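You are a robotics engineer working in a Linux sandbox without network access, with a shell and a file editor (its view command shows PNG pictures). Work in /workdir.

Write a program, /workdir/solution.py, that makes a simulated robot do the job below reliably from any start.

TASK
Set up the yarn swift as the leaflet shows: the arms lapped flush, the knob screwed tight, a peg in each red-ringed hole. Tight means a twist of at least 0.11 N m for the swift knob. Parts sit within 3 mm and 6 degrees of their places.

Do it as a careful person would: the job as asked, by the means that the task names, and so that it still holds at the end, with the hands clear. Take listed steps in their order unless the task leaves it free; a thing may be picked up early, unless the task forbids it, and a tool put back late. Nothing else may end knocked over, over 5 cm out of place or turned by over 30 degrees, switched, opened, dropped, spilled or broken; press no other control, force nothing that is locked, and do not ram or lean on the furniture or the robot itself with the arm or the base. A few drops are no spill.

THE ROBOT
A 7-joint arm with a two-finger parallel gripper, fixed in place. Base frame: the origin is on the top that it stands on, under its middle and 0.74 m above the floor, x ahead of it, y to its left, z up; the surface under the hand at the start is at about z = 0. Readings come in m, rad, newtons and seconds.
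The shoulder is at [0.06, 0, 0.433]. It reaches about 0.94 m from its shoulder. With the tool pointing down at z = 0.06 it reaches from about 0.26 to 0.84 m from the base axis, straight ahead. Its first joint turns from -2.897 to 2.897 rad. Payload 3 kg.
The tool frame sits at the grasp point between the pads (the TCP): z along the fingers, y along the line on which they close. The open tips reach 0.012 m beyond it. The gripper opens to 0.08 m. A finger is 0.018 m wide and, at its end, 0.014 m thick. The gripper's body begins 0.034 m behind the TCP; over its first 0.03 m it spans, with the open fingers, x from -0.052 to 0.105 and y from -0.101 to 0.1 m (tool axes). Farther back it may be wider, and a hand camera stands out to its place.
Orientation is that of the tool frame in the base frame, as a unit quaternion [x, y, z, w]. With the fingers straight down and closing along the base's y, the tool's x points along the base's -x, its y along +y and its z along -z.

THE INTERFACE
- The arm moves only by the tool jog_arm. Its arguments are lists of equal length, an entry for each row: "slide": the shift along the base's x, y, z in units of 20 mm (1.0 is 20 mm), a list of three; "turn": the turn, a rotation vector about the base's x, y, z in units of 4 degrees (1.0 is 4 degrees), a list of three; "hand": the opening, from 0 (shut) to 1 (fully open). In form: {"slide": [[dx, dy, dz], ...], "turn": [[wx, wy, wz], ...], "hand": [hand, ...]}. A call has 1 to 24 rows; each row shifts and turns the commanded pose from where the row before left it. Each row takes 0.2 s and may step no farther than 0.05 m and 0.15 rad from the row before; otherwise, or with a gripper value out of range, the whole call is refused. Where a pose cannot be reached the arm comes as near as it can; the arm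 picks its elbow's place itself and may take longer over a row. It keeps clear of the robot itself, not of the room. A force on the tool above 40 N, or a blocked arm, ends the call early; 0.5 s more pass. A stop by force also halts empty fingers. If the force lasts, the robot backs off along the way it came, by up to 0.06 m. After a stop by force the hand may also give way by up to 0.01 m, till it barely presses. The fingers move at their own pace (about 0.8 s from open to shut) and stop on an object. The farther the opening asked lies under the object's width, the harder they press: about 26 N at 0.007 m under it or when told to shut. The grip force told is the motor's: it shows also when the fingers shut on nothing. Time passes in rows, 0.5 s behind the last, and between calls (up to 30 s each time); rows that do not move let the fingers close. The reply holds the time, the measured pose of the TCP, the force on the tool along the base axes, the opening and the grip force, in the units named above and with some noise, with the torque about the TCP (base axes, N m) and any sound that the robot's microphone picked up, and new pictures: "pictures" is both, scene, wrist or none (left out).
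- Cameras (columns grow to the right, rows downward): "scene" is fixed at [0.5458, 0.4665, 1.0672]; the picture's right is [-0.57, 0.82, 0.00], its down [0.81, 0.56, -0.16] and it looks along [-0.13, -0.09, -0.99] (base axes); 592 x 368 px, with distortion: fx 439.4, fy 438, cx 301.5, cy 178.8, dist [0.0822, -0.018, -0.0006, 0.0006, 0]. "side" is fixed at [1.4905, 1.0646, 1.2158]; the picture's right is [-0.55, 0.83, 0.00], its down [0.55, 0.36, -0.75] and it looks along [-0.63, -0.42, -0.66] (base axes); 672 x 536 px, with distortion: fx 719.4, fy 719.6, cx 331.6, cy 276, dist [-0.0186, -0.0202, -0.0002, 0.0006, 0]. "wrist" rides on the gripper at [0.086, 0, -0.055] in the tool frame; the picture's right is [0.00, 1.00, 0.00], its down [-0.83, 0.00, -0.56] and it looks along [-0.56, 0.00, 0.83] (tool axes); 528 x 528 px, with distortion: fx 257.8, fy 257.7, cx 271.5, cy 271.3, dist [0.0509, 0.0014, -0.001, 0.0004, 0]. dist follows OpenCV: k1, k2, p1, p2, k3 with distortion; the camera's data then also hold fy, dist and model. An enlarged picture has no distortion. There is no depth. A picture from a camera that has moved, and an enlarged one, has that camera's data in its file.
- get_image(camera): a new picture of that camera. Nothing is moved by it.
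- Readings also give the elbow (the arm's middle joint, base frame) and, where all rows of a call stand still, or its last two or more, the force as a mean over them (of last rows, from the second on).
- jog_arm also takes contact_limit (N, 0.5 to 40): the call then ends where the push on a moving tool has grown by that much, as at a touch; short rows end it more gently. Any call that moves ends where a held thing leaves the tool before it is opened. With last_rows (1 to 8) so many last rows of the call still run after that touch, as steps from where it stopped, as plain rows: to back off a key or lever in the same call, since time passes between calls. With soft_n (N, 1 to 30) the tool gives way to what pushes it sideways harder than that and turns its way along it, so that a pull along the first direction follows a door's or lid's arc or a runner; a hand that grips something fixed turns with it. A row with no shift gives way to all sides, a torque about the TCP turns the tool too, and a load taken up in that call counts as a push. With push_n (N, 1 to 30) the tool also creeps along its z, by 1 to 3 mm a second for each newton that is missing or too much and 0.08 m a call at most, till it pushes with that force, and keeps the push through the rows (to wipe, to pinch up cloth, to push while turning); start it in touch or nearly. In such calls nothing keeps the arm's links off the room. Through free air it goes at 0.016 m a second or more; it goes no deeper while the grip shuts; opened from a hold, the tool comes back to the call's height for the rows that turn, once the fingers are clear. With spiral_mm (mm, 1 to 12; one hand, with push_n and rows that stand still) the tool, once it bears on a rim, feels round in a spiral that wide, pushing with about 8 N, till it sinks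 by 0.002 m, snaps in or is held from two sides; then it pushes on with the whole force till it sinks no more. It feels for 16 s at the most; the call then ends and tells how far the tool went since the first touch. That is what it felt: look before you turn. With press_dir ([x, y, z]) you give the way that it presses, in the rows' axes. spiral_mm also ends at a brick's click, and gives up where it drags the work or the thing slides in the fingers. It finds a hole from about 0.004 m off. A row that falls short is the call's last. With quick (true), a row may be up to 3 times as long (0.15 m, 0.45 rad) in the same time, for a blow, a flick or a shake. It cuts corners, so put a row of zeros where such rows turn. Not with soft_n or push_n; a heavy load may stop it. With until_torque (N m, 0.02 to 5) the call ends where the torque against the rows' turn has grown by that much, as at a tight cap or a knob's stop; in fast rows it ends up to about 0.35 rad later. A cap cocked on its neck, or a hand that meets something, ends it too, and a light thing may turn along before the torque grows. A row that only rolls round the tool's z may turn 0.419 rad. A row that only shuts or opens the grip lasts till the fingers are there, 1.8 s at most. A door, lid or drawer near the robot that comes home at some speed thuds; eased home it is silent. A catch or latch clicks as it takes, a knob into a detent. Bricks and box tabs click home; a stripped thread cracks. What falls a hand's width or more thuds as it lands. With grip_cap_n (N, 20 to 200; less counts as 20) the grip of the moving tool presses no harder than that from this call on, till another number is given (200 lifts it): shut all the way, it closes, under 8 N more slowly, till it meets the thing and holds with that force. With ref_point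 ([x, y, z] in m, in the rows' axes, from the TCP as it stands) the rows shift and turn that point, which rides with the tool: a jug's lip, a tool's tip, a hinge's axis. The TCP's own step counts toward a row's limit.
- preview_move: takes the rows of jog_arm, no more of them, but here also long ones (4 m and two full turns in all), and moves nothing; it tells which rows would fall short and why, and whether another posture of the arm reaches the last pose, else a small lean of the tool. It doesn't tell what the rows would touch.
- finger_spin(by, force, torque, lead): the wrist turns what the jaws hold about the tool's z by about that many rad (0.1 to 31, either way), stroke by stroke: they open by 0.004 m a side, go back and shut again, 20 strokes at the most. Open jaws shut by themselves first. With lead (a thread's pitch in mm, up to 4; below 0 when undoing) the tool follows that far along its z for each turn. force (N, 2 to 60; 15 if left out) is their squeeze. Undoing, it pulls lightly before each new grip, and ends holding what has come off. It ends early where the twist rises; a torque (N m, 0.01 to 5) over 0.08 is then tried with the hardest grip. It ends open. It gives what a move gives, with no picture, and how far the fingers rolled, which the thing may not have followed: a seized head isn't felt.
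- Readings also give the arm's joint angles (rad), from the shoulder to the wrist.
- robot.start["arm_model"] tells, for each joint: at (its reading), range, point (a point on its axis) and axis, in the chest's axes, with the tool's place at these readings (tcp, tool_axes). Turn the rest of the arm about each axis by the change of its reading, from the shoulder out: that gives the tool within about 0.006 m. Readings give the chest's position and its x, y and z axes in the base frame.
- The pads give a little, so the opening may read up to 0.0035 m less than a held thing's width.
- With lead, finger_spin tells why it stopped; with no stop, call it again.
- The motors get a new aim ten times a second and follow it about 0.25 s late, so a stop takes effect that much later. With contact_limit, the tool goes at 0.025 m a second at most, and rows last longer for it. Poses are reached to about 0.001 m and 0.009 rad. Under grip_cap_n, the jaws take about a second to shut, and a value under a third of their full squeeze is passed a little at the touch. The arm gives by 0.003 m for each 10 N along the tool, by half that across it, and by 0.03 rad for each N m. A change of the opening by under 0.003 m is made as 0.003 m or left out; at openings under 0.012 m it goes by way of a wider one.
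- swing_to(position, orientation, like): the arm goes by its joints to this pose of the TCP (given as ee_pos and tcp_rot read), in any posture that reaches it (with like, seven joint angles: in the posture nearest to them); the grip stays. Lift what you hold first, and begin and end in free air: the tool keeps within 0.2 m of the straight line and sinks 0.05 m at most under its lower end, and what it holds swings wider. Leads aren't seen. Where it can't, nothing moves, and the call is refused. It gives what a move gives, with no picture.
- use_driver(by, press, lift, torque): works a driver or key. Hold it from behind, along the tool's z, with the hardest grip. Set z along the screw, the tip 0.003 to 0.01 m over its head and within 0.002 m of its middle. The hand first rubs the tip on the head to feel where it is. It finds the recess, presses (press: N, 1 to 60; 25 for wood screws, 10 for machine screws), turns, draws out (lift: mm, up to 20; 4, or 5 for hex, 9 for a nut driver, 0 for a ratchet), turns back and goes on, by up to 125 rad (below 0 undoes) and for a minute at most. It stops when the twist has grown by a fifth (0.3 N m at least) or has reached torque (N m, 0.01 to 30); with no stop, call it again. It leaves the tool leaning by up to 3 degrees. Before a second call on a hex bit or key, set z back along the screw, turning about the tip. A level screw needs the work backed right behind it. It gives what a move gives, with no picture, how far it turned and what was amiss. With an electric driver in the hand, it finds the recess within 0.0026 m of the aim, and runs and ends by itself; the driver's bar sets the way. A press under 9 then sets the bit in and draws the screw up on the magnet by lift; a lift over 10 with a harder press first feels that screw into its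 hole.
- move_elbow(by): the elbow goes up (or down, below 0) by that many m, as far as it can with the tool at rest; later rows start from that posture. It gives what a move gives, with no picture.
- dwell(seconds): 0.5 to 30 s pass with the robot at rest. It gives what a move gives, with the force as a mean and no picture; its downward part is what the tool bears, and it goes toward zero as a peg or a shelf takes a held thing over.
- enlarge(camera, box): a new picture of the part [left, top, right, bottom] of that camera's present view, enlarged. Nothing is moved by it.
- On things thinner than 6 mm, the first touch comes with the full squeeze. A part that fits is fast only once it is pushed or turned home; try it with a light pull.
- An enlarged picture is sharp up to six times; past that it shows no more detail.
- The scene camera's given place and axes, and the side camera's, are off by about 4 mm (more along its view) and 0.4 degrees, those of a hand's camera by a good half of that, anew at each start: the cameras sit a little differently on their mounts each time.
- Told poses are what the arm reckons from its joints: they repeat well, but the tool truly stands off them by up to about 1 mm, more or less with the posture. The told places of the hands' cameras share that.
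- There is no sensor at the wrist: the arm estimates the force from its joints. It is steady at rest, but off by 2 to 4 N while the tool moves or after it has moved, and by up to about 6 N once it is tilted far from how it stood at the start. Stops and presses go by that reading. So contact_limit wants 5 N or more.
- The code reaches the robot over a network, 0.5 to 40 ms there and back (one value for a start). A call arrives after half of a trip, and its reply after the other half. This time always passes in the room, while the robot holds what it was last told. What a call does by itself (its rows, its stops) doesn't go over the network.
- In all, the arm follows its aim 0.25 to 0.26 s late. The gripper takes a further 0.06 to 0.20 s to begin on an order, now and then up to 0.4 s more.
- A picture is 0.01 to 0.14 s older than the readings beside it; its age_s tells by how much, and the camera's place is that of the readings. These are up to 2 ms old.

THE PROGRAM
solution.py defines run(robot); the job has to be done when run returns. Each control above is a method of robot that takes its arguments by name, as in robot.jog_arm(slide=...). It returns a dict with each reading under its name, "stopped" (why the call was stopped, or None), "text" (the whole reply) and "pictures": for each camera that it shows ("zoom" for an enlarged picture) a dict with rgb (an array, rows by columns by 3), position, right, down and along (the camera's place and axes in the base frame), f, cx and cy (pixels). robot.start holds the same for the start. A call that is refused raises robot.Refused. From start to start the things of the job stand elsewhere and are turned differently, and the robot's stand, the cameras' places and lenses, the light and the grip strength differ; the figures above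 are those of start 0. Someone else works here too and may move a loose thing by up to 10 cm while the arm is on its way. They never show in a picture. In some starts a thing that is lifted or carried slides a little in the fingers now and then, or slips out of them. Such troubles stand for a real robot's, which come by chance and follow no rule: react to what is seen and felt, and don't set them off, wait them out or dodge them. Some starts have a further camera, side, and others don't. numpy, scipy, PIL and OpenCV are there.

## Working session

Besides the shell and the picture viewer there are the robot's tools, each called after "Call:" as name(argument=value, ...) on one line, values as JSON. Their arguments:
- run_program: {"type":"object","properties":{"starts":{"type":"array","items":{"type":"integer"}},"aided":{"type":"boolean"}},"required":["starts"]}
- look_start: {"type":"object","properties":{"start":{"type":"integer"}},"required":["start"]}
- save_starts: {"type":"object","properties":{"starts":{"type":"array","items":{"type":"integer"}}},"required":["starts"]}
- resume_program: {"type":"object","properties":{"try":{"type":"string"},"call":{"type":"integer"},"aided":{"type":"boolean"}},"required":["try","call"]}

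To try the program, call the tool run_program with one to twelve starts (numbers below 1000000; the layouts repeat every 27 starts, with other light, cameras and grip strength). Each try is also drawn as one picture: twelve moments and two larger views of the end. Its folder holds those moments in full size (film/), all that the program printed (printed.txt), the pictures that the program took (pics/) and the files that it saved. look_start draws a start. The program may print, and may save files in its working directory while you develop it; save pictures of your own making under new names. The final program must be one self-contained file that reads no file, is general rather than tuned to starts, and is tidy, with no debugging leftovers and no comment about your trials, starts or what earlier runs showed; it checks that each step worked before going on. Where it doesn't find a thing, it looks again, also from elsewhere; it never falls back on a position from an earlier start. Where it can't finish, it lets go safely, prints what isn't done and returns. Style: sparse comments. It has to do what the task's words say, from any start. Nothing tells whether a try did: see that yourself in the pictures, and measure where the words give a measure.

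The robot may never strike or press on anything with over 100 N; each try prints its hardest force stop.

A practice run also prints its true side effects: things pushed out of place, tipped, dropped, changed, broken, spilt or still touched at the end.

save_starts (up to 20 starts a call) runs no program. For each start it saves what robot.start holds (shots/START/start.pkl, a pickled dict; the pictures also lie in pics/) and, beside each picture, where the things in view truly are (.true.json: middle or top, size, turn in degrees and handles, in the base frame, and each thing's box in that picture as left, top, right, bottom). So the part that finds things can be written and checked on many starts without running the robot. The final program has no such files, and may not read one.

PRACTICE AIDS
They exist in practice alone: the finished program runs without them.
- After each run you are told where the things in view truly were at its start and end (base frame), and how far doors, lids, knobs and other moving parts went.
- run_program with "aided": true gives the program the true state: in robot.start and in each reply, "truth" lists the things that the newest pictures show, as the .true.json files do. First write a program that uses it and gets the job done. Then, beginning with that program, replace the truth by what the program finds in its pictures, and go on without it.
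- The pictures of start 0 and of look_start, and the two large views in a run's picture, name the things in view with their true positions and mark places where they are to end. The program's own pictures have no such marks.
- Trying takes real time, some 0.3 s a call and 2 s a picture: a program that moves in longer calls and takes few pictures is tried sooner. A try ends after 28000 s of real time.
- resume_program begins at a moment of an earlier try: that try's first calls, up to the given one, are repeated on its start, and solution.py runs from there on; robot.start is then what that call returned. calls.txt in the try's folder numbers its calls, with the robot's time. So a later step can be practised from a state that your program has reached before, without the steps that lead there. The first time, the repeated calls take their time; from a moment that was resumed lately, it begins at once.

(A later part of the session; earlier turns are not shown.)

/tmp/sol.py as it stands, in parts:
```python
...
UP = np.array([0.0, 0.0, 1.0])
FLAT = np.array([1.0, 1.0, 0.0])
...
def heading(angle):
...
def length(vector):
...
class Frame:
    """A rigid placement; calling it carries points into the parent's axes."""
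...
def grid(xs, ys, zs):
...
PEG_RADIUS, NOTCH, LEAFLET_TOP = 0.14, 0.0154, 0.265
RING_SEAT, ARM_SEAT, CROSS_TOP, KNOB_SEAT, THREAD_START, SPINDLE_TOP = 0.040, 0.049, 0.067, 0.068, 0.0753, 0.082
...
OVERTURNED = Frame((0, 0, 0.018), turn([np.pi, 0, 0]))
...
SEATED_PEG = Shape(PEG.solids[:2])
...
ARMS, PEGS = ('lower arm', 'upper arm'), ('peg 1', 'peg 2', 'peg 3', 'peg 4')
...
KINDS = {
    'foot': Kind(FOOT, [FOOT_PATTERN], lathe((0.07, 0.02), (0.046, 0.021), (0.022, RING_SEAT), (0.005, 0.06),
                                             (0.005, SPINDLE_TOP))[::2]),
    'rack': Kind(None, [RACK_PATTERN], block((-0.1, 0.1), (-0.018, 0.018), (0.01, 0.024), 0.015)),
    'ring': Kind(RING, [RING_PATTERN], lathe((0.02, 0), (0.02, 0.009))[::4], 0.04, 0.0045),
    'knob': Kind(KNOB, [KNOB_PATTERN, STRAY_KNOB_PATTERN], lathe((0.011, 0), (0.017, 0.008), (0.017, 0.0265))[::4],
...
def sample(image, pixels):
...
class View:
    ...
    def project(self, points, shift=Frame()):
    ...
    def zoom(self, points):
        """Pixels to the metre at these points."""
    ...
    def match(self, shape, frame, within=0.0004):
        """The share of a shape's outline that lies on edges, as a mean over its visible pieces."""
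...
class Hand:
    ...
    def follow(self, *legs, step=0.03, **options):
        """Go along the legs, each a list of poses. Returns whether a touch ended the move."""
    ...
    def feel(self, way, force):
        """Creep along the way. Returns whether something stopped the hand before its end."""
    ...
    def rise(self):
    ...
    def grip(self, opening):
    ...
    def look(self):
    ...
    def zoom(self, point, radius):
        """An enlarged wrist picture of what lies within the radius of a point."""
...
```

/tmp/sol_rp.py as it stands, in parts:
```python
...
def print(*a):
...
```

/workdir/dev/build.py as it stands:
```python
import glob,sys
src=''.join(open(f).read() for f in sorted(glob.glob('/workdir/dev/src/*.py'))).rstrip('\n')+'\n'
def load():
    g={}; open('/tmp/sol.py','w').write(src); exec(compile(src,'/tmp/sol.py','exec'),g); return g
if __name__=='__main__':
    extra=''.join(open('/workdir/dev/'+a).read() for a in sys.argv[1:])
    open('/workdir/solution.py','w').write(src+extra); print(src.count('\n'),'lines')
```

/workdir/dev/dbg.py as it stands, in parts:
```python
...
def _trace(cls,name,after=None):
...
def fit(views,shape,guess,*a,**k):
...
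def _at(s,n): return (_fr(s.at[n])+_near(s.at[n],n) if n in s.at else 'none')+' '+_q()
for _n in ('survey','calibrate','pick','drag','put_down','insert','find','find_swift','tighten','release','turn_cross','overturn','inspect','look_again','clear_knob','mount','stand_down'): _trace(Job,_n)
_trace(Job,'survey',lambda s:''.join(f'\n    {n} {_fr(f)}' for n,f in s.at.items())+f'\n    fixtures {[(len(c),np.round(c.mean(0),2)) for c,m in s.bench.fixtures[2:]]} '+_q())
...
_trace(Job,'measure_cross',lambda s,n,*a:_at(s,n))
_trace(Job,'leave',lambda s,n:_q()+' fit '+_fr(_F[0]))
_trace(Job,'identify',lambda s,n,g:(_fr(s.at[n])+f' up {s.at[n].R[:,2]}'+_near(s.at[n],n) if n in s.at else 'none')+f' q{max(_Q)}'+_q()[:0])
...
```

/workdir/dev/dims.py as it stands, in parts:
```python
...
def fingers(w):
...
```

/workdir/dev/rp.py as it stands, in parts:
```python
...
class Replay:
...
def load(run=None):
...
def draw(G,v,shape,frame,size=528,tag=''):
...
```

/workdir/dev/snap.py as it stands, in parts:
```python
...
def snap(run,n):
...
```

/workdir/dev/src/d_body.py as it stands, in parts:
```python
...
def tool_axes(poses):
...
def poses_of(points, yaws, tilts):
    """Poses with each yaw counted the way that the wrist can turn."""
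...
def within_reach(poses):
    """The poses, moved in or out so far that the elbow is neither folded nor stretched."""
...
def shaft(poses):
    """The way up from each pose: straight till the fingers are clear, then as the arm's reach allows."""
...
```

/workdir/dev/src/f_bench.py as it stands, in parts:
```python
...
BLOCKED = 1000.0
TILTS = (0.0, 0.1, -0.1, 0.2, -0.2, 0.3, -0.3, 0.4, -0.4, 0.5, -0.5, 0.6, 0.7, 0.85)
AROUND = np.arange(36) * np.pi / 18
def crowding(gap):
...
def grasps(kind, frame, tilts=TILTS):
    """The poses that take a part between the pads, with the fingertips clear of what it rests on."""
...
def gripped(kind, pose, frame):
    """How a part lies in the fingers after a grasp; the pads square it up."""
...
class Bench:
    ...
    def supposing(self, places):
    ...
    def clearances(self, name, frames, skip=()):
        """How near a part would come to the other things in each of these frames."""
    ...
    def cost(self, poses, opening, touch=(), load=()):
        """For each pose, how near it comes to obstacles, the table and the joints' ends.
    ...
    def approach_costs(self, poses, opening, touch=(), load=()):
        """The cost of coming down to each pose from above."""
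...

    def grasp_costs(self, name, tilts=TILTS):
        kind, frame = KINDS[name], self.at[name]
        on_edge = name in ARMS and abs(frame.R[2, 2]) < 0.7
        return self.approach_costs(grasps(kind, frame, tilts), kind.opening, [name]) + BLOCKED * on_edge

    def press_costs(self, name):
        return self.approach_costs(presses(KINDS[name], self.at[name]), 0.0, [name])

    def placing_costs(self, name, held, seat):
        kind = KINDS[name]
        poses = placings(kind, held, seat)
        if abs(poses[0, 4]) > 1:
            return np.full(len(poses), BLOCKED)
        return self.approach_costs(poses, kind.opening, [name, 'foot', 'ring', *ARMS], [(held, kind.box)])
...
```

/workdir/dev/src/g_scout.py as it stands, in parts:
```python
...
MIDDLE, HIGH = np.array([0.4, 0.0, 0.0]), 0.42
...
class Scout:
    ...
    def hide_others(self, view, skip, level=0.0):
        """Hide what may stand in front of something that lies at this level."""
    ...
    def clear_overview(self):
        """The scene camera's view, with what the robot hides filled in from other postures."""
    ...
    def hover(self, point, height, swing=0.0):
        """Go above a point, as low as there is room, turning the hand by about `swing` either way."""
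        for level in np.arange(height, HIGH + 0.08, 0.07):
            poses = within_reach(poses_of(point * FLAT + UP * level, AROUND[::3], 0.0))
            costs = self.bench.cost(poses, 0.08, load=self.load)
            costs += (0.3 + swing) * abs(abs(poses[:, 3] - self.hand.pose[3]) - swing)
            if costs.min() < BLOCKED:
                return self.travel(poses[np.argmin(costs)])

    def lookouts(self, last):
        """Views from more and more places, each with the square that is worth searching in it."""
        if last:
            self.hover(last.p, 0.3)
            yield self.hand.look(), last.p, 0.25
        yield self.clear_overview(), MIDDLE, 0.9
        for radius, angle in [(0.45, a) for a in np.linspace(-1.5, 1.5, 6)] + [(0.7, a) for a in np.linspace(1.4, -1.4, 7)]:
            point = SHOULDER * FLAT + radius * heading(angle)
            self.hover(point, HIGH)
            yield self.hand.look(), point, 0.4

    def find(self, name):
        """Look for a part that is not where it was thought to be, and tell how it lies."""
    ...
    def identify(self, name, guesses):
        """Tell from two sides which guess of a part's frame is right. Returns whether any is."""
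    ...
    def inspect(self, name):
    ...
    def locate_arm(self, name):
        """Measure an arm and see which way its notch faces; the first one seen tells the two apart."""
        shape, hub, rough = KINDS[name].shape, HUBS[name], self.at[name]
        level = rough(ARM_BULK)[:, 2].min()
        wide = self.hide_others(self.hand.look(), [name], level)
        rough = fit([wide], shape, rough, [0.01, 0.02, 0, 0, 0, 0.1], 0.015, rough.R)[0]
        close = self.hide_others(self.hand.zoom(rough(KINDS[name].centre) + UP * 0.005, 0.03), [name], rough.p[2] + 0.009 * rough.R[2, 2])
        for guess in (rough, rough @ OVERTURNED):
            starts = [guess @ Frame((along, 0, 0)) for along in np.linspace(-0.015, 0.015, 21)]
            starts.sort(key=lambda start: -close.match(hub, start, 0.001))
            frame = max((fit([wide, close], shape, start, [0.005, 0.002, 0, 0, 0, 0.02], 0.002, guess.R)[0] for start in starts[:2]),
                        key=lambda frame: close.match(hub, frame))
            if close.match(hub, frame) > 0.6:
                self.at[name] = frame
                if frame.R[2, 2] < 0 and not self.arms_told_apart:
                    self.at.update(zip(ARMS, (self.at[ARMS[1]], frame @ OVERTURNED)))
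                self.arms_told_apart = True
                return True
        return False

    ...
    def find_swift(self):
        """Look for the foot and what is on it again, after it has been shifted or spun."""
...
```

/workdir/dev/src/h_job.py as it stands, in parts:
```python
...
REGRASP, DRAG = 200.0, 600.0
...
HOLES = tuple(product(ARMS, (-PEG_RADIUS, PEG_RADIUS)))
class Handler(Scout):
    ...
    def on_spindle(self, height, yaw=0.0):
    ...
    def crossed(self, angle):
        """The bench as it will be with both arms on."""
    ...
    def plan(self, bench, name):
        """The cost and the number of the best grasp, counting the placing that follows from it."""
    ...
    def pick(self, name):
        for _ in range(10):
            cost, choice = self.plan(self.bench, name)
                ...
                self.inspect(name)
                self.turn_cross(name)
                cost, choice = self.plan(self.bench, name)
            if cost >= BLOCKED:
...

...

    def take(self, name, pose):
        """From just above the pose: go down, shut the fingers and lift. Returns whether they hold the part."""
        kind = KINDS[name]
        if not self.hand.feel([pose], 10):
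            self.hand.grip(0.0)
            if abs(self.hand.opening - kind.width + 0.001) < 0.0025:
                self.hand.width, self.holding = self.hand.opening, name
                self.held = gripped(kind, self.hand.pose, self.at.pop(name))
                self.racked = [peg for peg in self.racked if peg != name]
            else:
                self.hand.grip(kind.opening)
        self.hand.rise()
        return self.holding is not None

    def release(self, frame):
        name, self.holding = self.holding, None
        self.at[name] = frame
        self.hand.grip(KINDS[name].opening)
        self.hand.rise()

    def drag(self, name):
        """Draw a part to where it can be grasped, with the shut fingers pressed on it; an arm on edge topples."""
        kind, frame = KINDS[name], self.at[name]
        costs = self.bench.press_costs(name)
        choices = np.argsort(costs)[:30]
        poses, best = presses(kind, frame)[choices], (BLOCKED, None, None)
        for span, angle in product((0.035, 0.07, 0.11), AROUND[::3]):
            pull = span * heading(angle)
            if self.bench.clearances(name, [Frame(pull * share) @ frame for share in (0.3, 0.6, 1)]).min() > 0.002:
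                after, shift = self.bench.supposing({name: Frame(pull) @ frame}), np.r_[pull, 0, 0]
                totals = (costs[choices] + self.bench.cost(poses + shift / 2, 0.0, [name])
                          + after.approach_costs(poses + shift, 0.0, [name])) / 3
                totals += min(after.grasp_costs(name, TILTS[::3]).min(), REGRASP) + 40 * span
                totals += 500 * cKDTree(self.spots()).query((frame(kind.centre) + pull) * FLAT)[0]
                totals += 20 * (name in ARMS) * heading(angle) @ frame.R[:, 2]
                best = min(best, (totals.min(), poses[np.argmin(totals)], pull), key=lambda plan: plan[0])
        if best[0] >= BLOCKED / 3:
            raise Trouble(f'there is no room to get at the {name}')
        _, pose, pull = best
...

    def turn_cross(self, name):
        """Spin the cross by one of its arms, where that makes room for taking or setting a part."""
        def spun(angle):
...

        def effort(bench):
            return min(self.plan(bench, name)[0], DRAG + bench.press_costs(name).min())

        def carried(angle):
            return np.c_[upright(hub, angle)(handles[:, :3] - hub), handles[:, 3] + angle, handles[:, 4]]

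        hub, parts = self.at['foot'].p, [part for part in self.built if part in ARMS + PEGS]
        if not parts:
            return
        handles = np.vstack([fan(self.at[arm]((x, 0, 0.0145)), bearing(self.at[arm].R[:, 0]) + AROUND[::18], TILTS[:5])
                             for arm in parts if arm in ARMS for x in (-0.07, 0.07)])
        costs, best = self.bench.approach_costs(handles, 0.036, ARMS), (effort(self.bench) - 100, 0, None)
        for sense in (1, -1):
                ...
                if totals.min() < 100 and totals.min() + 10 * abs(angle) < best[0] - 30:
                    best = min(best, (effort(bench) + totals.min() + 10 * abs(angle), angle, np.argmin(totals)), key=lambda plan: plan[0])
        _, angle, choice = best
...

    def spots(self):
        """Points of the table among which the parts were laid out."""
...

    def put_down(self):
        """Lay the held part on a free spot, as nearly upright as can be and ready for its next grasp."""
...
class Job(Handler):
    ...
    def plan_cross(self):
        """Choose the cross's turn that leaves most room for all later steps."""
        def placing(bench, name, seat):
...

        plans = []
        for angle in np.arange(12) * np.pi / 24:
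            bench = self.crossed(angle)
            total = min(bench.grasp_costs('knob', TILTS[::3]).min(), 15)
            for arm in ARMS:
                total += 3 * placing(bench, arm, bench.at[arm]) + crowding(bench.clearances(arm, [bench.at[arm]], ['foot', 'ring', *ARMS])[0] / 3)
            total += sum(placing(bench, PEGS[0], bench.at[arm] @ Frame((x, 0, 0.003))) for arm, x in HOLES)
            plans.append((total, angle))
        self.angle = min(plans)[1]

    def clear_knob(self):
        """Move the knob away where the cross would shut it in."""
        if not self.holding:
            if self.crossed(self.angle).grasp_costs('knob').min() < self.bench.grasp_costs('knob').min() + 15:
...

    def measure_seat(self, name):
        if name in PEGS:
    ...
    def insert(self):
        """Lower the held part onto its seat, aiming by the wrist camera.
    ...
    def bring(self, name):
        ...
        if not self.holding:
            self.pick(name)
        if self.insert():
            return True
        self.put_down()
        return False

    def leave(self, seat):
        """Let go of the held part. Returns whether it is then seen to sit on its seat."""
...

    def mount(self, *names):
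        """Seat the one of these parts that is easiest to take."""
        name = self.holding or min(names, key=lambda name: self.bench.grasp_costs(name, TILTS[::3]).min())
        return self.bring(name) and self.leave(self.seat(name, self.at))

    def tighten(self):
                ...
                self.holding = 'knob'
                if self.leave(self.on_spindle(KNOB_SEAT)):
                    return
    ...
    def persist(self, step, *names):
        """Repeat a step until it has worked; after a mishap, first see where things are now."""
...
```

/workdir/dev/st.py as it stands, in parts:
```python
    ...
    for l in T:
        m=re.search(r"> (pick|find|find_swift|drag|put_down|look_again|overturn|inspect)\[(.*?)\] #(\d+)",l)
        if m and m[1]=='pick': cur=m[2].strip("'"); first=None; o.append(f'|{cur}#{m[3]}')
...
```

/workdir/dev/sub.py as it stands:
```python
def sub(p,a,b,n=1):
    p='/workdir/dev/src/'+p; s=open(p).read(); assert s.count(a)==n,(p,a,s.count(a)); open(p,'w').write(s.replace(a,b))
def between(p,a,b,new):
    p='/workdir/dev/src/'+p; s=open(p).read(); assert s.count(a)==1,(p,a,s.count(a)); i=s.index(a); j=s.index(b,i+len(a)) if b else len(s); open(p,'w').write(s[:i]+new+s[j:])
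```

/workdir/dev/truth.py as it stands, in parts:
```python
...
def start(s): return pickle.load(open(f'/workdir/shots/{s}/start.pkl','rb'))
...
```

Call:
resume_program(try="023_start34", call=277, aided=true)

```text
start 34: the program ran to its end; ended at 562 s after 22 calls; force stops 0; side effects: swift peg0 is still touched; picture: runs/024_start34/film.png
truly, at the start (base frame, m): swift foot middle [0.549, 0.216, 0.041], turned -46.0 degrees; thrust ring middle [0.034, 0.403, 0.005], turned -154.0 degrees; swift arm middle [0.525, 0.443, 0.009], turned -166.0 degrees; swift arm middle [0.819, 0.275, 0.009], turned -97.0 degrees; yarn peg middle [0.207, 0.3, 0.057], turned -180.0 degrees; yarn peg middle [0.162, 0.3, 0.057], turned -180.0 degrees; yarn peg middle [0.117, 0.3, 0.057], turned -180.0 degrees; yarn peg middle [0.072, 0.3, 0.057], turned -180.0 degrees; swift knob middle [0.368, 0.282, 0.014], turned -160.0 degrees; lantern cane middle [-0.12, 0.417, 0.047], turned -180.0 degrees; lantern cane middle [-0.12, 0.455, 0.047], turned -180.0 degrees; lantern cane middle [-0.12, 0.379, 0.047], turned -180.0 degrees; lantern cane middle [-0.12, 0.341, 0.047], turned -180.0 degrees; lantern cane middle [-0.12, 0.303, 0.047], turned -180.0 degrees; lantern cane middle [-0.12, 0.265, 0.047], turned -180.0 degrees; knurled nut middle [-0.21, 0.28, 0.009], turned -180.0 degrees
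truly, at the end (base frame, m): swift foot middle [0.549, 0.216, 0.041], turned -46.0 degrees; thrust ring middle [0.55, 0.216, 0.045], turned -163.0 degrees; swift arm middle [0.549, 0.215, 0.058], turned -150.0 degrees; swift arm middle [0.549, 0.216, 0.058], turned -60.0 degrees; yarn peg middle [0.425, 0.148, 0.124], turned 39.0 degrees; yarn peg middle [0.162, 0.3, 0.057], turned -180.0 degrees; yarn peg middle [0.117, 0.3, 0.057], turned -180.0 degrees; yarn peg middle [0.072, 0.3, 0.057], turned -180.0 degrees; swift knob middle [0.549, 0.216, 0.082], turned -149.0 degrees; leaflet middle [0.432, -0.051, 0.133], turned 178.0 degrees
[0.4377, 0.1316, 0.1258] 0.0192 [0.7, -1.4, -1.1] [([0.549, 0.216, 0.059], 2, -141.0), ([0.548, 0.216, 0.058], 178, -52.0), ([0.438, 0.131, 0.097], 4, 39.0)]
[0.4377, 0.1316, 0.1258] 0.0242 [0.7, -1.4, -1.1] [([0.549, 0.216, 0.059], 2, -143.0), ([0.549, 0.216, 0.058], 178, -52.0), ([0.436, 0.133, 0.097], 4, 39.0)]
[0.4376, 0.1316, 0.1259] 0.0351 [0.7, -1.5, -1.1] [([0.549, 0.215, 0.059], 2, -145.0), ([0.549, 0.215, 0.058], 178, -55.0), ([0.433, 0.137, 0.097], 4, 39.0)]
[0.4376, 0.1316, 0.1227] 0.0351 [0.3, -1.8, 0.2] [([0.549, 0.215, 0.059], 3, -145.0), ([0.549, 0.216, 0.059], 177, -55.0), ([0.433, 0.137, 0.094], 4, 39.0)]
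[0.4376, 0.1317, 0.1229] 0.0601 [-0.2, -1.1, -0.2] [([0.549, 0.215, 0.059], 3, -149.0), ([0.549, 0.216, 0.059], 177, -59.0), ([0.426, 0.147, 0.094], 5, 39.0)]
[0.4371, 0.1312, 0.1322] 0.0601 [0.5, -2.1, -1.5] [([0.549, 0.215, 0.058], 0, -150.0), ([0.549, 0.216, 0.058], 180, -60.0), ([0.425, 0.148, 0.103], 4, 39.0)]
[0.4373, 0.1314, 0.1528] 0.0603 [-0.4, 0.0, -0.9] [([0.549, 0.215, 0.058], 0, -150.0), ([0.549, 0.216, 0.058], 180, -60.0), ([0.425, 0.148, 0.124], 4, 39.0)]
```

```bash
cd /workdir/dev; cat > pv.py <<'EOF'
"""pv.py RUN [first last] : contact sheet of a run's own pictures"""
import sys,glob,cv2,rp
fs=sorted(glob.glob(f'/workdir/runs/{sys.argv[1]}/pics/*.png')); a,b=(int(x) for x in sys.argv[2:4]) if len(sys.argv)>2 else (0,99); S=int(sys.argv[4]) if len(sys.argv)>4 else 400
ims=[]
for f in fs[a:b]:
    im=cv2.resize(cv2.imread(f),(S,S)); im=((im/255)**.7*255).astype('uint8'); cv2.putText(im,f.split('/')[-1],(4,16),0,.5,(0,255,255),1); ims.append(im)
rp.grid(ims,cols=1600//S)
EOF
python3 pv.py 024_start34; ls ../runs/024_start34/pics | head -30
```

```text
318_zoom.json
318_zoom.png
322_zoom.json
322_zoom.png
325_zoom.json
325_zoom.png
328_zoom.json
328_zoom.png
331_zoom.json
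331_zoom.png
334_zoom.json
334_zoom.png
337_zoom.json
337_zoom.png
340_zoom.json
340_zoom.png
```

View /workdir/view/r.png

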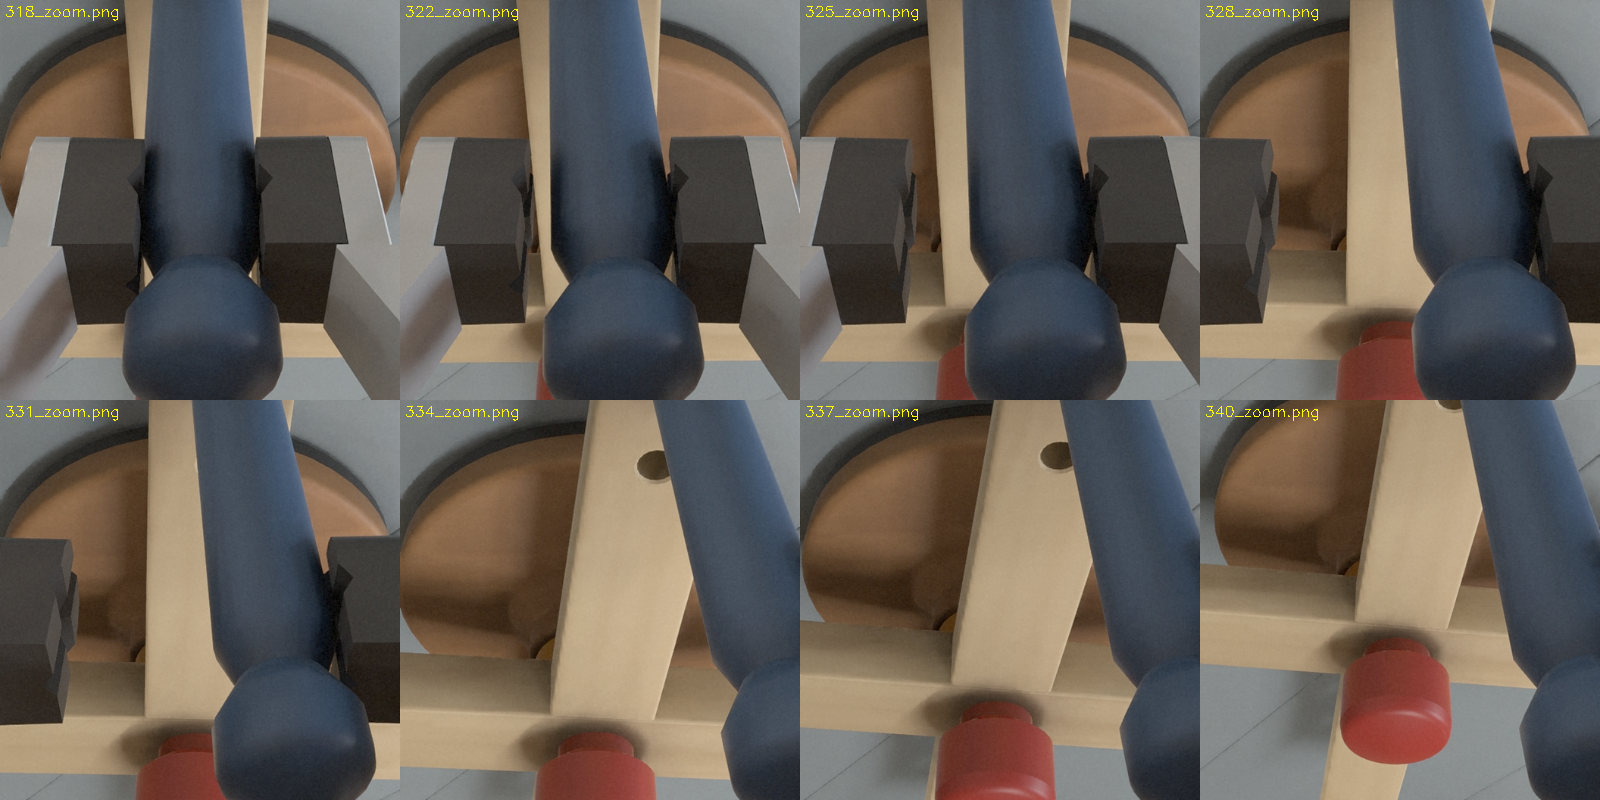

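```bash
cd /workdir/dev; cat > x_peg.py <<'EOF'

def run(robot):
    a=heading(np.radians(38)); t=heading(np.radians(128))
    def go(da=0,dt=0,dz=0,op=0.035,n=3,rot=(0,0,0),tag=''):
        d=a*da+t*dt+UP*dz
        r=robot.jog_arm(slide=[(d/20/n).tolist()]*n,turn=[(np.array(rot)/4/n).tolist()]*n,hand=[op/0.08]*n)
        r=robot.dwell(seconds=0.6)
        T=r.get('truth') or []
        p=[x for x in T if 'peg' in x['name'] and x['centre'][2]>.08][0]; rel=(np.array(p['centre'])-r['ee_pos'])*1000
        print(da,dt,dz,op,rot,'->',r['opening'],r['wrist_force'],'rel',round(rel@a),round(rel@t),round(rel[2]),'tilt',p['tilt'],[(x['centre'],x['tilt']) for x in T if 'foot' in x['name']])
    go(op=0.024); go(op=0); go(op=0.024); go(da=3,op=0.024); go(da=3,op=0.024); go(da=3,op=0.024); go(op=0.035); go(da=-9); go(dz=30)
EOF
python3 build.py x_peg.py
```

```text
1640 lines
```

Call:
resume_program(try="023_start34", call=277, aided=true)

```text
start 34: the program ran to its end; ended at 567 s after 18 calls; force stops 0; side effects: none; picture: runs/025_start34/film.png
truly, at the start (base frame, m): swift foot middle [0.549, 0.216, 0.041], turned -46.0 degrees; thrust ring middle [0.034, 0.403, 0.005], turned -154.0 degrees; swift arm middle [0.525, 0.443, 0.009], turned -166.0 degrees; swift arm middle [0.819, 0.275, 0.009], turned -97.0 degrees; yarn peg middle [0.207, 0.3, 0.057], turned -180.0 degrees; yarn peg middle [0.162, 0.3, 0.057], turned -180.0 degrees; yarn peg middle [0.117, 0.3, 0.057], turned -180.0 degrees; yarn peg middle [0.072, 0.3, 0.057], turned -180.0 degrees; swift knob middle [0.368, 0.282, 0.014], turned -160.0 degrees; lantern cane middle [-0.12, 0.417, 0.047], turned -180.0 degrees; lantern cane middle [-0.12, 0.455, 0.047], turned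 -180.0 degrees; lantern cane middle [-0.12, 0.379, 0.047], turned -180.0 degrees; lantern cane middle [-0.12, 0.341, 0.047], turned -180.0 degrees; lantern cane middle [-0.12, 0.303, 0.047], turned -180.0 degrees; lantern cane middle [-0.12, 0.265, 0.047], turned -180.0 degrees; knurled nut middle [-0.21, 0.28, 0.009], turned -180.0 degrees
truly, at the end (base frame, m): swift foot middle [0.549, 0.216, 0.041], turned -46.0 degrees; swift arm middle [0.55, 0.216, 0.058], turned -145.0 degrees; swift arm middle [0.55, 0.216, 0.058], turned -54.0 degrees; yarn peg middle [0.435, 0.136, 0.1], turned 43.0 degrees; yarn peg middle [0.162, 0.3, 0.057], turned -180.0 degrees; yarn peg middle [0.117, 0.3, 0.057], turned -180.0 degrees; yarn peg middle [0.072, 0.3, 0.057], turned -180.0 degrees; swift knob middle [0.549, 0.216, 0.082], turned -149.0 degrees; leaflet middle [0.432, -0.051, 0.133], turned 178.0 degrees
0 0 0 0.024 (0, 0, 0) -> 0.0242 [0.4, -0.6, -0.7] rel 0 2 -29 tilt 4 [([0.549, 0.216, 0.041], 0)]
0 0 0 0 (0, 0, 0) -> 0.0151 [0.0, -0.7, -0.6] rel 0 -1 -29 tilt 1 [([0.549, 0.216, 0.041], 0)]
0 0 0 0.024 (0, 0, 0) -> 0.0242 [0.0, -0.6, -0.7] rel 0 2 -29 tilt 4 [([0.549, 0.216, 0.041], 0)]
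3 0 0 0.024 (0, 0, 0) -> 0.0242 [-1.7, -2.4, 0.3] rel -1 2 -28 tilt 4 [([0.549, 0.216, 0.041], 0)]
3 0 0 0.024 (0, 0, 0) -> 0.0242 [-1.7, -1.8, 0.7] rel -3 3 -29 tilt 5 [([0.549, 0.216, 0.041], 0)]
3 0 0 0.024 (0, 0, 0) -> 0.0242 [-3.2, -3.2, 0.9] rel -3 2 -28 tilt 7 [([0.549, 0.216, 0.041], 0)]
0 0 0 0.035 (0, 0, 0) -> 0.0354 [-1.7, -2.9, -0.8] rel -3 8 -28 tilt 6 [([0.549, 0.216, 0.041], 0)]
-9 0 0 0.035 (0, 0, 0) -> 0.0351 [0.8, -2.4, -2.6] rel 1 5 -26 tilt 0 [([0.549, 0.216, 0.041], 0)]
0 0 30 0.035 (0, 0, 0) -> 0.0351 [-0.5, -1.4, 0.0] rel 1 5 -56 tilt 0 [([0.549, 0.216, 0.041], 0)]
```

```bash
cd /workdir/dev; cat > x_peg.py <<'EOF'

def run(robot):
    foot=[x for x in robot.start['truth'] if 'foot' in x['name']][0]['centre']
    a=(np.array(foot)-robot.start['ee_pos'])*FLAT; a/=length(a); t=np.cross(UP,a)
    def go(da=0,dt=0,dz=0,op=0.05,n=3,rot=(0,0,0),tag=''):
        d=a*da+t*dt+UP*dz
        r=robot.jog_arm(slide=[(d/20/n).tolist()]*n,turn=[(np.array(rot)/4/n).tolist()]*n,hand=[op/0.08]*n)
        T=r.get('truth') or []
        p=min([x for x in T if 'peg' in x['name']],key=lambda x:length(np.array(x['centre'])-r['ee_pos'])); rel=(np.array(p['centre'])-r['ee_pos'])*1000
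        print(da,dt,dz,op,'->',r['opening'],r['wrist_force'],'rel',round(rel@a),round(rel@t),round(rel[2]),'tilt',p['tilt'],[(x['centre'],x['tilt']) for x in T if 'foot' in x['name']])
    go(); go(); go(da=7); go(da=7); go(da=-14); go(da=-7); go(da=-7); go(da=14); go(dz=30)
EOF
python3 build.py x_peg.py
```

```text
1640 lines
```

Call:
resume_program(try="023_start34", call=277, aided=true)

```text
start 34: the program ran to its end; ended at 556 s after 9 calls; force stops 0; side effects: none; picture: runs/026_start34/film.png
truly, at the start (base frame, m): swift foot middle [0.549, 0.216, 0.041], turned -46.0 degrees; thrust ring middle [0.034, 0.403, 0.005], turned -154.0 degrees; swift arm middle [0.525, 0.443, 0.009], turned -166.0 degrees; swift arm middle [0.819, 0.275, 0.009], turned -97.0 degrees; yarn peg middle [0.207, 0.3, 0.057], turned -180.0 degrees; yarn peg middle [0.162, 0.3, 0.057], turned -180.0 degrees; yarn peg middle [0.117, 0.3, 0.057], turned -180.0 degrees; yarn peg middle [0.072, 0.3, 0.057], turned -180.0 degrees; swift knob middle [0.368, 0.282, 0.014], turned -160.0 degrees; lantern cane middle [-0.12, 0.417, 0.047], turned -180.0 degrees; lantern cane middle [-0.12, 0.455, 0.047], turned -180.0 degrees; lantern cane middle [-0.12, 0.379, 0.047], turned -180.0 degrees; lantern cane middle [-0.12, 0.341, 0.047], turned -180.0 degrees; lantern cane middle [-0.12, 0.303, 0.047], turned -180.0 degrees; lantern cane middle [-0.12, 0.265, 0.047], turned -180.0 degrees; knurled nut middle [-0.21, 0.28, 0.009], turned -180.0 degrees
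truly, at the end (base frame, m): swift foot middle [0.549, 0.216, 0.041], turned -46.0 degrees; swift arm middle [0.55, 0.215, 0.058], turned -149.0 degrees; swift arm middle [0.55, 0.216, 0.058], turned -59.0 degrees; yarn peg middle [0.43, 0.143, 0.1], turned 48.0 degrees; yarn peg middle [0.162, 0.3, 0.057], turned -180.0 degrees; yarn peg middle [0.117, 0.3, 0.057], turned -180.0 degrees; yarn peg middle [0.072, 0.3, 0.057], turned -180.0 degrees; swift knob middle [0.549, 0.216, 0.082], turned -149.0 degrees; leaflet middle [0.432, -0.051, 0.133], turned 178.0 degrees
0 0 0 0.05 -> 0.0502 [-0.1, -0.7, -0.6] rel -1 15 -29 tilt 4 [([0.549, 0.216, 0.041], 0)]
0 0 0 0.05 -> 0.0502 [-0.2, -0.8, -0.6] rel -1 15 -29 tilt 4 [([0.549, 0.216, 0.041], 0)]
7 0 0 0.05 -> 0.0502 [-1.6, -4.2, -0.1] rel -3 15 -29 tilt 5 [([0.549, 0.216, 0.041], 0)]
7 0 0 0.05 -> 0.0502 [-0.9, -1.3, -0.4] rel -13 14 -26 tilt 1 [([0.549, 0.216, 0.041], 0)]
-14 0 0 0.05 -> 0.0502 [0.8, -0.7, 0.0] rel 1 14 -26 tilt 0 [([0.549, 0.216, 0.041], 0)]
-7 0 0 0.05 -> 0.0502 [0.0, -0.4, -1.0] rel 8 15 -26 tilt 0 [([0.549, 0.216, 0.041], 0)]
-7 0 0 0.05 -> 0.0502 [-0.9, -1.3, -0.9] rel 15 14 -26 tilt 0 [([0.549, 0.216, 0.041], 0)]
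14 0 0 0.05 -> 0.0502 [-0.5, -1.7, -0.1] rel 1 14 -26 tilt 0 [([0.549, 0.216, 0.041], 0)]
0 0 30 0.05 -> 0.0502 [-0.2, -1.4, -2.3] rel 1 14 -56 tilt 0 [([0.549, 0.216, 0.041], 0)]
```

Call:
resume_program(try="023_start1", call=290, aided=true)

```text
start 1: the program ran to its end; ended at 567 s after 9 calls; force stops 0; side effects: none; picture: runs/027_start1/film.png
truly, at the start (base frame, m): swift foot middle [0.563, 0.069, 0.041], turned -87.0 degrees; thrust ring middle [0.653, 0.329, 0.005], turned 136.0 degrees; swift arm middle [0.346, -0.088, 0.009], turned 123.0 degrees; swift arm middle [0.265, -0.192, 0.009], turned 147.0 degrees; yarn peg middle [0.631, 0.207, 0.057], turned 45.0 degrees; yarn peg middle [0.663, 0.239, 0.057], turned 45.0 degrees; yarn peg middle [0.695, 0.271, 0.057], turned 45.0 degrees; yarn peg middle [0.726, 0.303, 0.057], turned 45.0 degrees; swift knob middle [0.717, 0.17, 0.014], turned 177.0 degrees
truly, at the end (base frame, m): swift foot middle [0.562, 0.069, 0.041], turned -90.0 degrees; thrust ring middle [0.562, 0.07, 0.045], turned 124.0 degrees; swift arm middle [0.561, 0.069, 0.058], turned 87.0 degrees; swift arm middle [0.561, 0.069, 0.058], turned 177.0 degrees; yarn peg middle [0.631, 0.207, 0.057], turned 45.0 degrees; yarn peg middle [0.701, 0.062, 0.1], turned -20.0 degrees; yarn peg middle [0.567, 0.209, 0.1], turned 82.0 degrees; yarn peg middle [0.555, -0.071, 0.1], turned 96.0 degrees; swift knob middle [0.562, 0.069, 0.082], turned 167.0 degrees; lantern cane middle [0.972, 0.329, 0.047], turned 45.0 degrees; lantern cane middle [0.945, 0.356, 0.047], turned 45.0 degrees; lantern cane middle [0.918, 0.383, 0.047], turned 45.0 degrees; lantern cane middle [0.891, 0.41, 0.047], turned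 45.0 degrees; lantern cane middle [0.865, 0.437, 0.047], turned 45.0 degrees; lantern cane middle [0.838, 0.463, 0.047], turned 45.0 degrees
0 0 0 0.05 -> 0.0497 [1.5, -1.6, -0.1] rel 1 -15 -29 tilt 4 [([0.562, 0.069, 0.041], 0)]
0 0 0 0.05 -> 0.0497 [1.5, -1.6, -0.3] rel 1 -15 -29 tilt 4 [([0.562, 0.069, 0.041], 0)]
7 0 0 0.05 -> 0.0497 [3.9, -1.4, -0.9] rel -2 -15 -29 tilt 5 [([0.562, 0.069, 0.041], 0)]
7 0 0 0.05 -> 0.0497 [1.8, -1.3, -0.5] rel -12 -13 -25 tilt 0 [([0.562, 0.069, 0.041], 0)]
-14 0 0 0.05 -> 0.0497 [-1.0, -0.4, -1.5] rel 2 -13 -25 tilt 0 [([0.562, 0.069, 0.041], 0)]
-7 0 0 0.05 -> 0.0497 [0.0, -1.1, -1.7] rel 9 -13 -25 tilt 0 [([0.562, 0.069, 0.041], 0)]
-7 0 0 0.05 -> 0.0497 [-0.5, -1.2, -1.5] rel 16 -13 -25 tilt 0 [([0.562, 0.069, 0.041], 0)]
14 0 0 0.05 -> 0.0497 [0.8, -2.1, -0.1] rel 2 -12 -25 tilt 0 [([0.562, 0.069, 0.041], 0)]
0 0 30 0.05 -> 0.0497 [-1.0, -1.1, -2.6] rel 1 -13 -55 tilt 0 [([0.562, 0.069, 0.041], 0)]
```

```bash
cd /workdir/dev; cat > q.py <<'EOF'
import rp,cv2,numpy as np
G=rp.load('023_start11'); R=rp.Replay('023_start11',G,157); ims=[]; G['print']=lambda *a:0
def hook(views,shape,guess,r):
    if R.n==152: 
        hub=G['HUBS']['upper arm']; print(len(views),r[0].p,r[0].R[2,2],r[1],views[-1].match(hub,r[0]))
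        ims.append(rp.draw(G,views[-1],shape,r[0],400,f'{R.n} {r[0].R[2,2]:.0f}'))
G['HOOK']=hook
try: G['run'](R)
except rp.End: pass
rp.grid([ims[k] for k in (0,1,3)],cols=4)
EOF
python3 q.py | tail -5
```

```text
2 [ 0.2635 -0.2823  0.    ] 1.0 0.6837944664031621 0.4375
2 [ 0.2631 -0.2819  0.    ] 1.0000000000000002 0.6932270916334662 0.5714285714285714
2 [ 0.2563 -0.2747  0.018 ] -1.0 0.7965116279069767 0.8831168831168831
2 [ 0.2617 -0.2803  0.018 ] -1.0000000000000002 0.3689839572192513 0.2879746835443038
replay ends at 158 jog_arm
```

View /workdir/view/r.png

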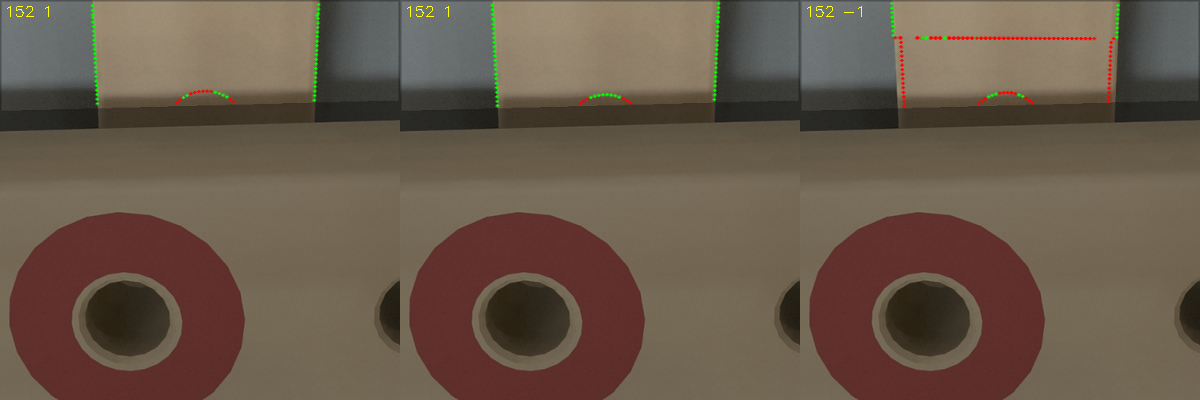

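```bash
cd /workdir/dev; cat > p.py <<'EOF'
from sub import *
between('f_bench.py','    def grasp_costs(','    def press_costs(','''    def grasp_costs(self, name, tilts=TILTS):
        """The cost of each grasp, counting what is in the part's way when it is lifted."""
        kind, frame = KINDS[name], self.at[name]
        poses, on_edge = grasps(kind, frame, tilts), name in ARMS and abs(frame.R[2, 2]) < 0.7
        costs = self.approach_costs(poses, kind.opening, [name]) + BLOCKED * on_edge
        free = costs < BLOCKED
        for stage in shaft(poses[free])[2:] if free.any() else ():
            lifts, which = np.unique(np.round((stage - poses[free])[:, :3] * 200) / 200, axis=0, return_inverse=True)
            gaps = self.clearances(name, [Frame(lift) @ frame for lift in lifts], ['foot'] * bool(frame.p[2] > 0.035))
            costs[free] += np.where(gaps > 0.001, crowding(gaps) / 5, BLOCKED)[which.ravel()]
        return costs

''')
sub('g_scout.py','''            poses = within_reach(poses_of(point * FLAT + UP * level, AROUND[::3], 0.0))
''','''            poses = poses_of(point * FLAT + UP * level, AROUND[::3], 0.0)
            poses[:, :3] += 0.13 * (self.holding in ARMS) * tool_axes(poses)[..., 1]
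            poses = within_reach(poses)
''')
sub('g_scout.py','''Go above a point, as low as there is room, turning the hand by about `swing` either way."""''','''Go above a point (beside it, with an arm in the hand), turning by about `swing` either way."""''')
sub('g_scout.py','''        yield self.clear_overview(), MIDDLE, 0.9
''','''        yield self.clear_overview(), MIDDLE, 0.9
        if last:
            self.spin_cross(lambda bench, angle: BLOCKED * max(0.5 - abs(angle), 0))
            self.hover(last.p, 0.3, 2.0)
            yield self.hand.look(), last.p, 0.25
''')
sub('g_scout.py','''        for guess in (rough, rough @ OVERTURNED):
''','''        if sample(close.seen, close.project(rough(grid([-NOTCH, 0, NOTCH], [0], [0.009])))[None]).min() < 1:
            return False
        for guess in (rough, rough @ OVERTURNED):
''')
s=open('src/h_job.py').read(); i=s.index('    def turn_cross('); k=s.index('    def spots(')
body=s[i:k]; open('src/h_job.py','w').write(s[:i]+s[k:])
body=body.replace('''    def turn_cross(self, name):
        """Spin the cross by one of its arms, where that makes room for taking or setting a part."""''','''    def spin_cross(self, effort):
        """Spin the cross by one of its arms, where that lowers effort(bench, angle) enough."""''').replace('''        def effort(bench):
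            return min(self.plan(bench, name)[0], DRAG + bench.press_costs(name).min())

''','').replace('''        hub, parts = self.at['foot'].p, [part for part in self.built if part in ARMS + PEGS]
        if not parts:
            return
''','''        parts = [part for part in self.built if part in ARMS + PEGS and part in self.at]
        if not parts:
            return
        hub = self.at['foot'].p
''').replace('effort(self.bench)','effort(self.bench, 0)').replace('effort(bench) +','effort(bench, angle) +')
open('src/g_scout.py','a').write('\n'+body.rstrip('\n')+'\n')
sub('h_job.py','''                self.turn_cross(name)
''','''                self.spin_cross(lambda bench, _: min(self.plan(bench, name)[0], DRAG + bench.press_costs(name).min()))
''')
between('h_job.py','    def take(self','    def drag(self','''    def take(self, name, pose):
        """From just above the pose: go down, shut the fingers and lift. Returns whether they hold the part."""
        if not self.hand.feel([pose], 10):
            self.held = gripped(KINDS[name], self.hand.pose, self.at[name])
            self.shut_on(name)
        self.hand.rise()
        return self.holding is not None

    def shut_on(self, name):
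        """Shut the fingers. Returns whether they hold the part; if not, they open again."""
        self.hand.grip(0.0)
        if abs(self.hand.opening - KINDS[name].width + 0.001) < 0.0025:
            self.hand.width, self.holding = self.hand.opening, name
            self.racked = [peg for peg in self.racked if peg != name]
            del self.at[name]
        else:
            self.hand.grip(KINDS[name].opening)
        return self.holding is not None

    def release(self, frame):
        name, self.holding = self.holding, None
        self.at[name] = frame
        if name in PEGS and self.held(KINDS[name].middle)[2] > 0.0085 and frame.R[2, 2] > 0.9:
            self.wipe_off(name, frame.R[:, 0])
        else:
            self.hand.grip(KINDS[name].opening)
        self.hand.rise()

    def wipe_off(self, peg, along):
        """A peg whose head has slid down to the pads can cling to one; let its hole pull it off."""
        self.hand.grip(0.05)
        pose = self.hand.pose
        sides = pose + np.outer([0.016, -0.016], np.r_[along, 0, 0])
        for side in sides[self.bench.cost(sides, 0.05, [peg]) < BLOCKED]:
            self.hand.feel([side], 10)
        self.hand.follow([pose], step=0.008)

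''')
between('h_job.py','''        plans = []
''','    def clear_knob(','''        plans = []
        for angle in np.arange(12) * np.pi / 24:
            bench = self.crossed(angle)
            total = min(bench.grasp_costs('knob', TILTS[::3]).min(), 15)
            for arm in ARMS:
                total += 3 * placing(bench, arm, bench.at[arm]) + crowding(bench.clearances(arm, [bench.at[arm]], ['foot', 'ring', *ARMS])[0] / 3)
            total += sum(placing(bench, PEGS[0], bench.at[arm] @ Frame((x, 0, 0.003))) for arm, x in HOLES)
            for yaw in (angle, angle + np.pi / 2):
                half_built = self.bench.supposing({ARMS[0]: self.on_spindle(ARM_SEAT, yaw)})
                plans.append((total + min(half_built.grasp_costs(ARMS[1], TILTS[:5]).min(), 60), yaw))
        self.angle = min(plans)[1]

''')
sub('h_job.py','''            self.pick(name)
        if self.insert():''','''            self.pick(name)
        if name == ARMS[0]:
            self.plan_cross()
        if self.insert():''')
between('h_job.py','    def leave(self','    def mount(','''    def leave(self, sunk=0.0):
        """Let go of the held part. Returns whether it is then seen on its seat, or that far below it."""
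        def seat():
            return Frame(-UP * sunk) @ self.seat(name, self.at)

        def seated(frame):
            return length(frame.p - seat().p) < (0.005 if peg else 0.003) and frame.R[2, 2] > np.cos(0.1)

        name, peg = self.holding, self.holding in PEGS
        self.release(seat())
        views = [self.hand.zoom(seat().p + UP * (0.05 if peg else 0.01), 0.06)] + [self.hand.look() for _ in range(name in ARMS)]
        for view in views:
            self.hide_others(view, [name], seat().p[2] + (0.025 if peg else 0.004))
        frame, quality, _ = fit(views, SEATED_PEG if peg else KINDS[name].shape, seat(), [0.0007, 0.0007, 0.005, 0.03, 0.03, 0.03], 0.006)
        if quality < 0.5 or not seated(frame):
            if self.shut_on(name):
                return False
            self.find_swift()
            if not self.identify(name, [seat(), Frame(UP * 0.009) @ seat()]):
                self.find(name)
            if not seated(self.at[name]):
                return False
        self.at[name] = seat()
        self.built.append(name)
        return True

''')
sub('h_job.py','self.leave(self.seat(name, self.at))','self.leave()')
sub('h_job.py','self.leave(self.on_spindle(KNOB_SEAT))','self.leave(THREAD_START - KNOB_SEAT)')
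s=open('dbg.py').read().replace("'turn_cross'","'spin_cross','wipe_off'").replace("_trace(Job,'leave',lambda s,n:","_trace(Job,'leave',lambda s,*n:"); open('dbg.py','w').write(s)
s=open('st.py').read().replace("|overturn|inspect)","|overturn|inspect|spin_cross|wipe_off)"); open('st.py','w').write(s)
EOF
python3 p.py; python3 build.py dbg.py; cat > q.py <<'EOF'
from snap import *
import time
j=snap('023_start11',110); t=time.time(); j.plan_cross(); print(np.degrees(j.angle),time.time()-t)
j=snap('023_start11',141); t=time.time(); print(j.plan(j.bench,'upper arm'),time.time()-t)
j=snap('023_start25',308); t=time.time(); print([ (p,j.plan(j.bench,p)) for p in j.racked],time.time()-t)
EOF
python3 q.py
```

```text
1681 lines
135.0 14.071980714797974
(np.float64(1006.4915910152367), np.int64(8)) 0.09389376640319824
[('peg 3', (np.float64(17.12612699476476), np.int64(140))), ('peg 4', (np.float64(23.665778753037824), np.int64(142)))] 3.5909204483032227
```

```bash
cd /workdir/dev; cat > p.py <<'EOF'
from sub import *
sub('h_job.py','''        if name == ARMS[0]:
            self.plan_cross()
        if self.insert():''','''        if self.insert():''')
sub('h_job.py','''        self.plan_cross()
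        self.persist(self.clear_knob)
''','''        self.persist(self.prepare_cross)
''')
between('h_job.py','    def clear_knob(','    def measure_seat(','''    def prepare_cross(self):
        """Tell the arms apart, choose the cross's turn, and move the knob away if that would shut it in."""
        if not self.holding:
            self.inspect(ARMS[0])
            self.plan_cross()
            if self.crossed(self.angle).grasp_costs('knob').min() < self.bench.grasp_costs('knob').min() + 15:
                return True
            self.pick('knob')
        self.put_down()
        return True

''')
s=open('dbg.py').read().replace("'clear_knob'","'prepare_cross'"); open('dbg.py','w').write(s)
EOF
python3 p.py; python3 build.py dbg.py
```

```text
1680 lines
```

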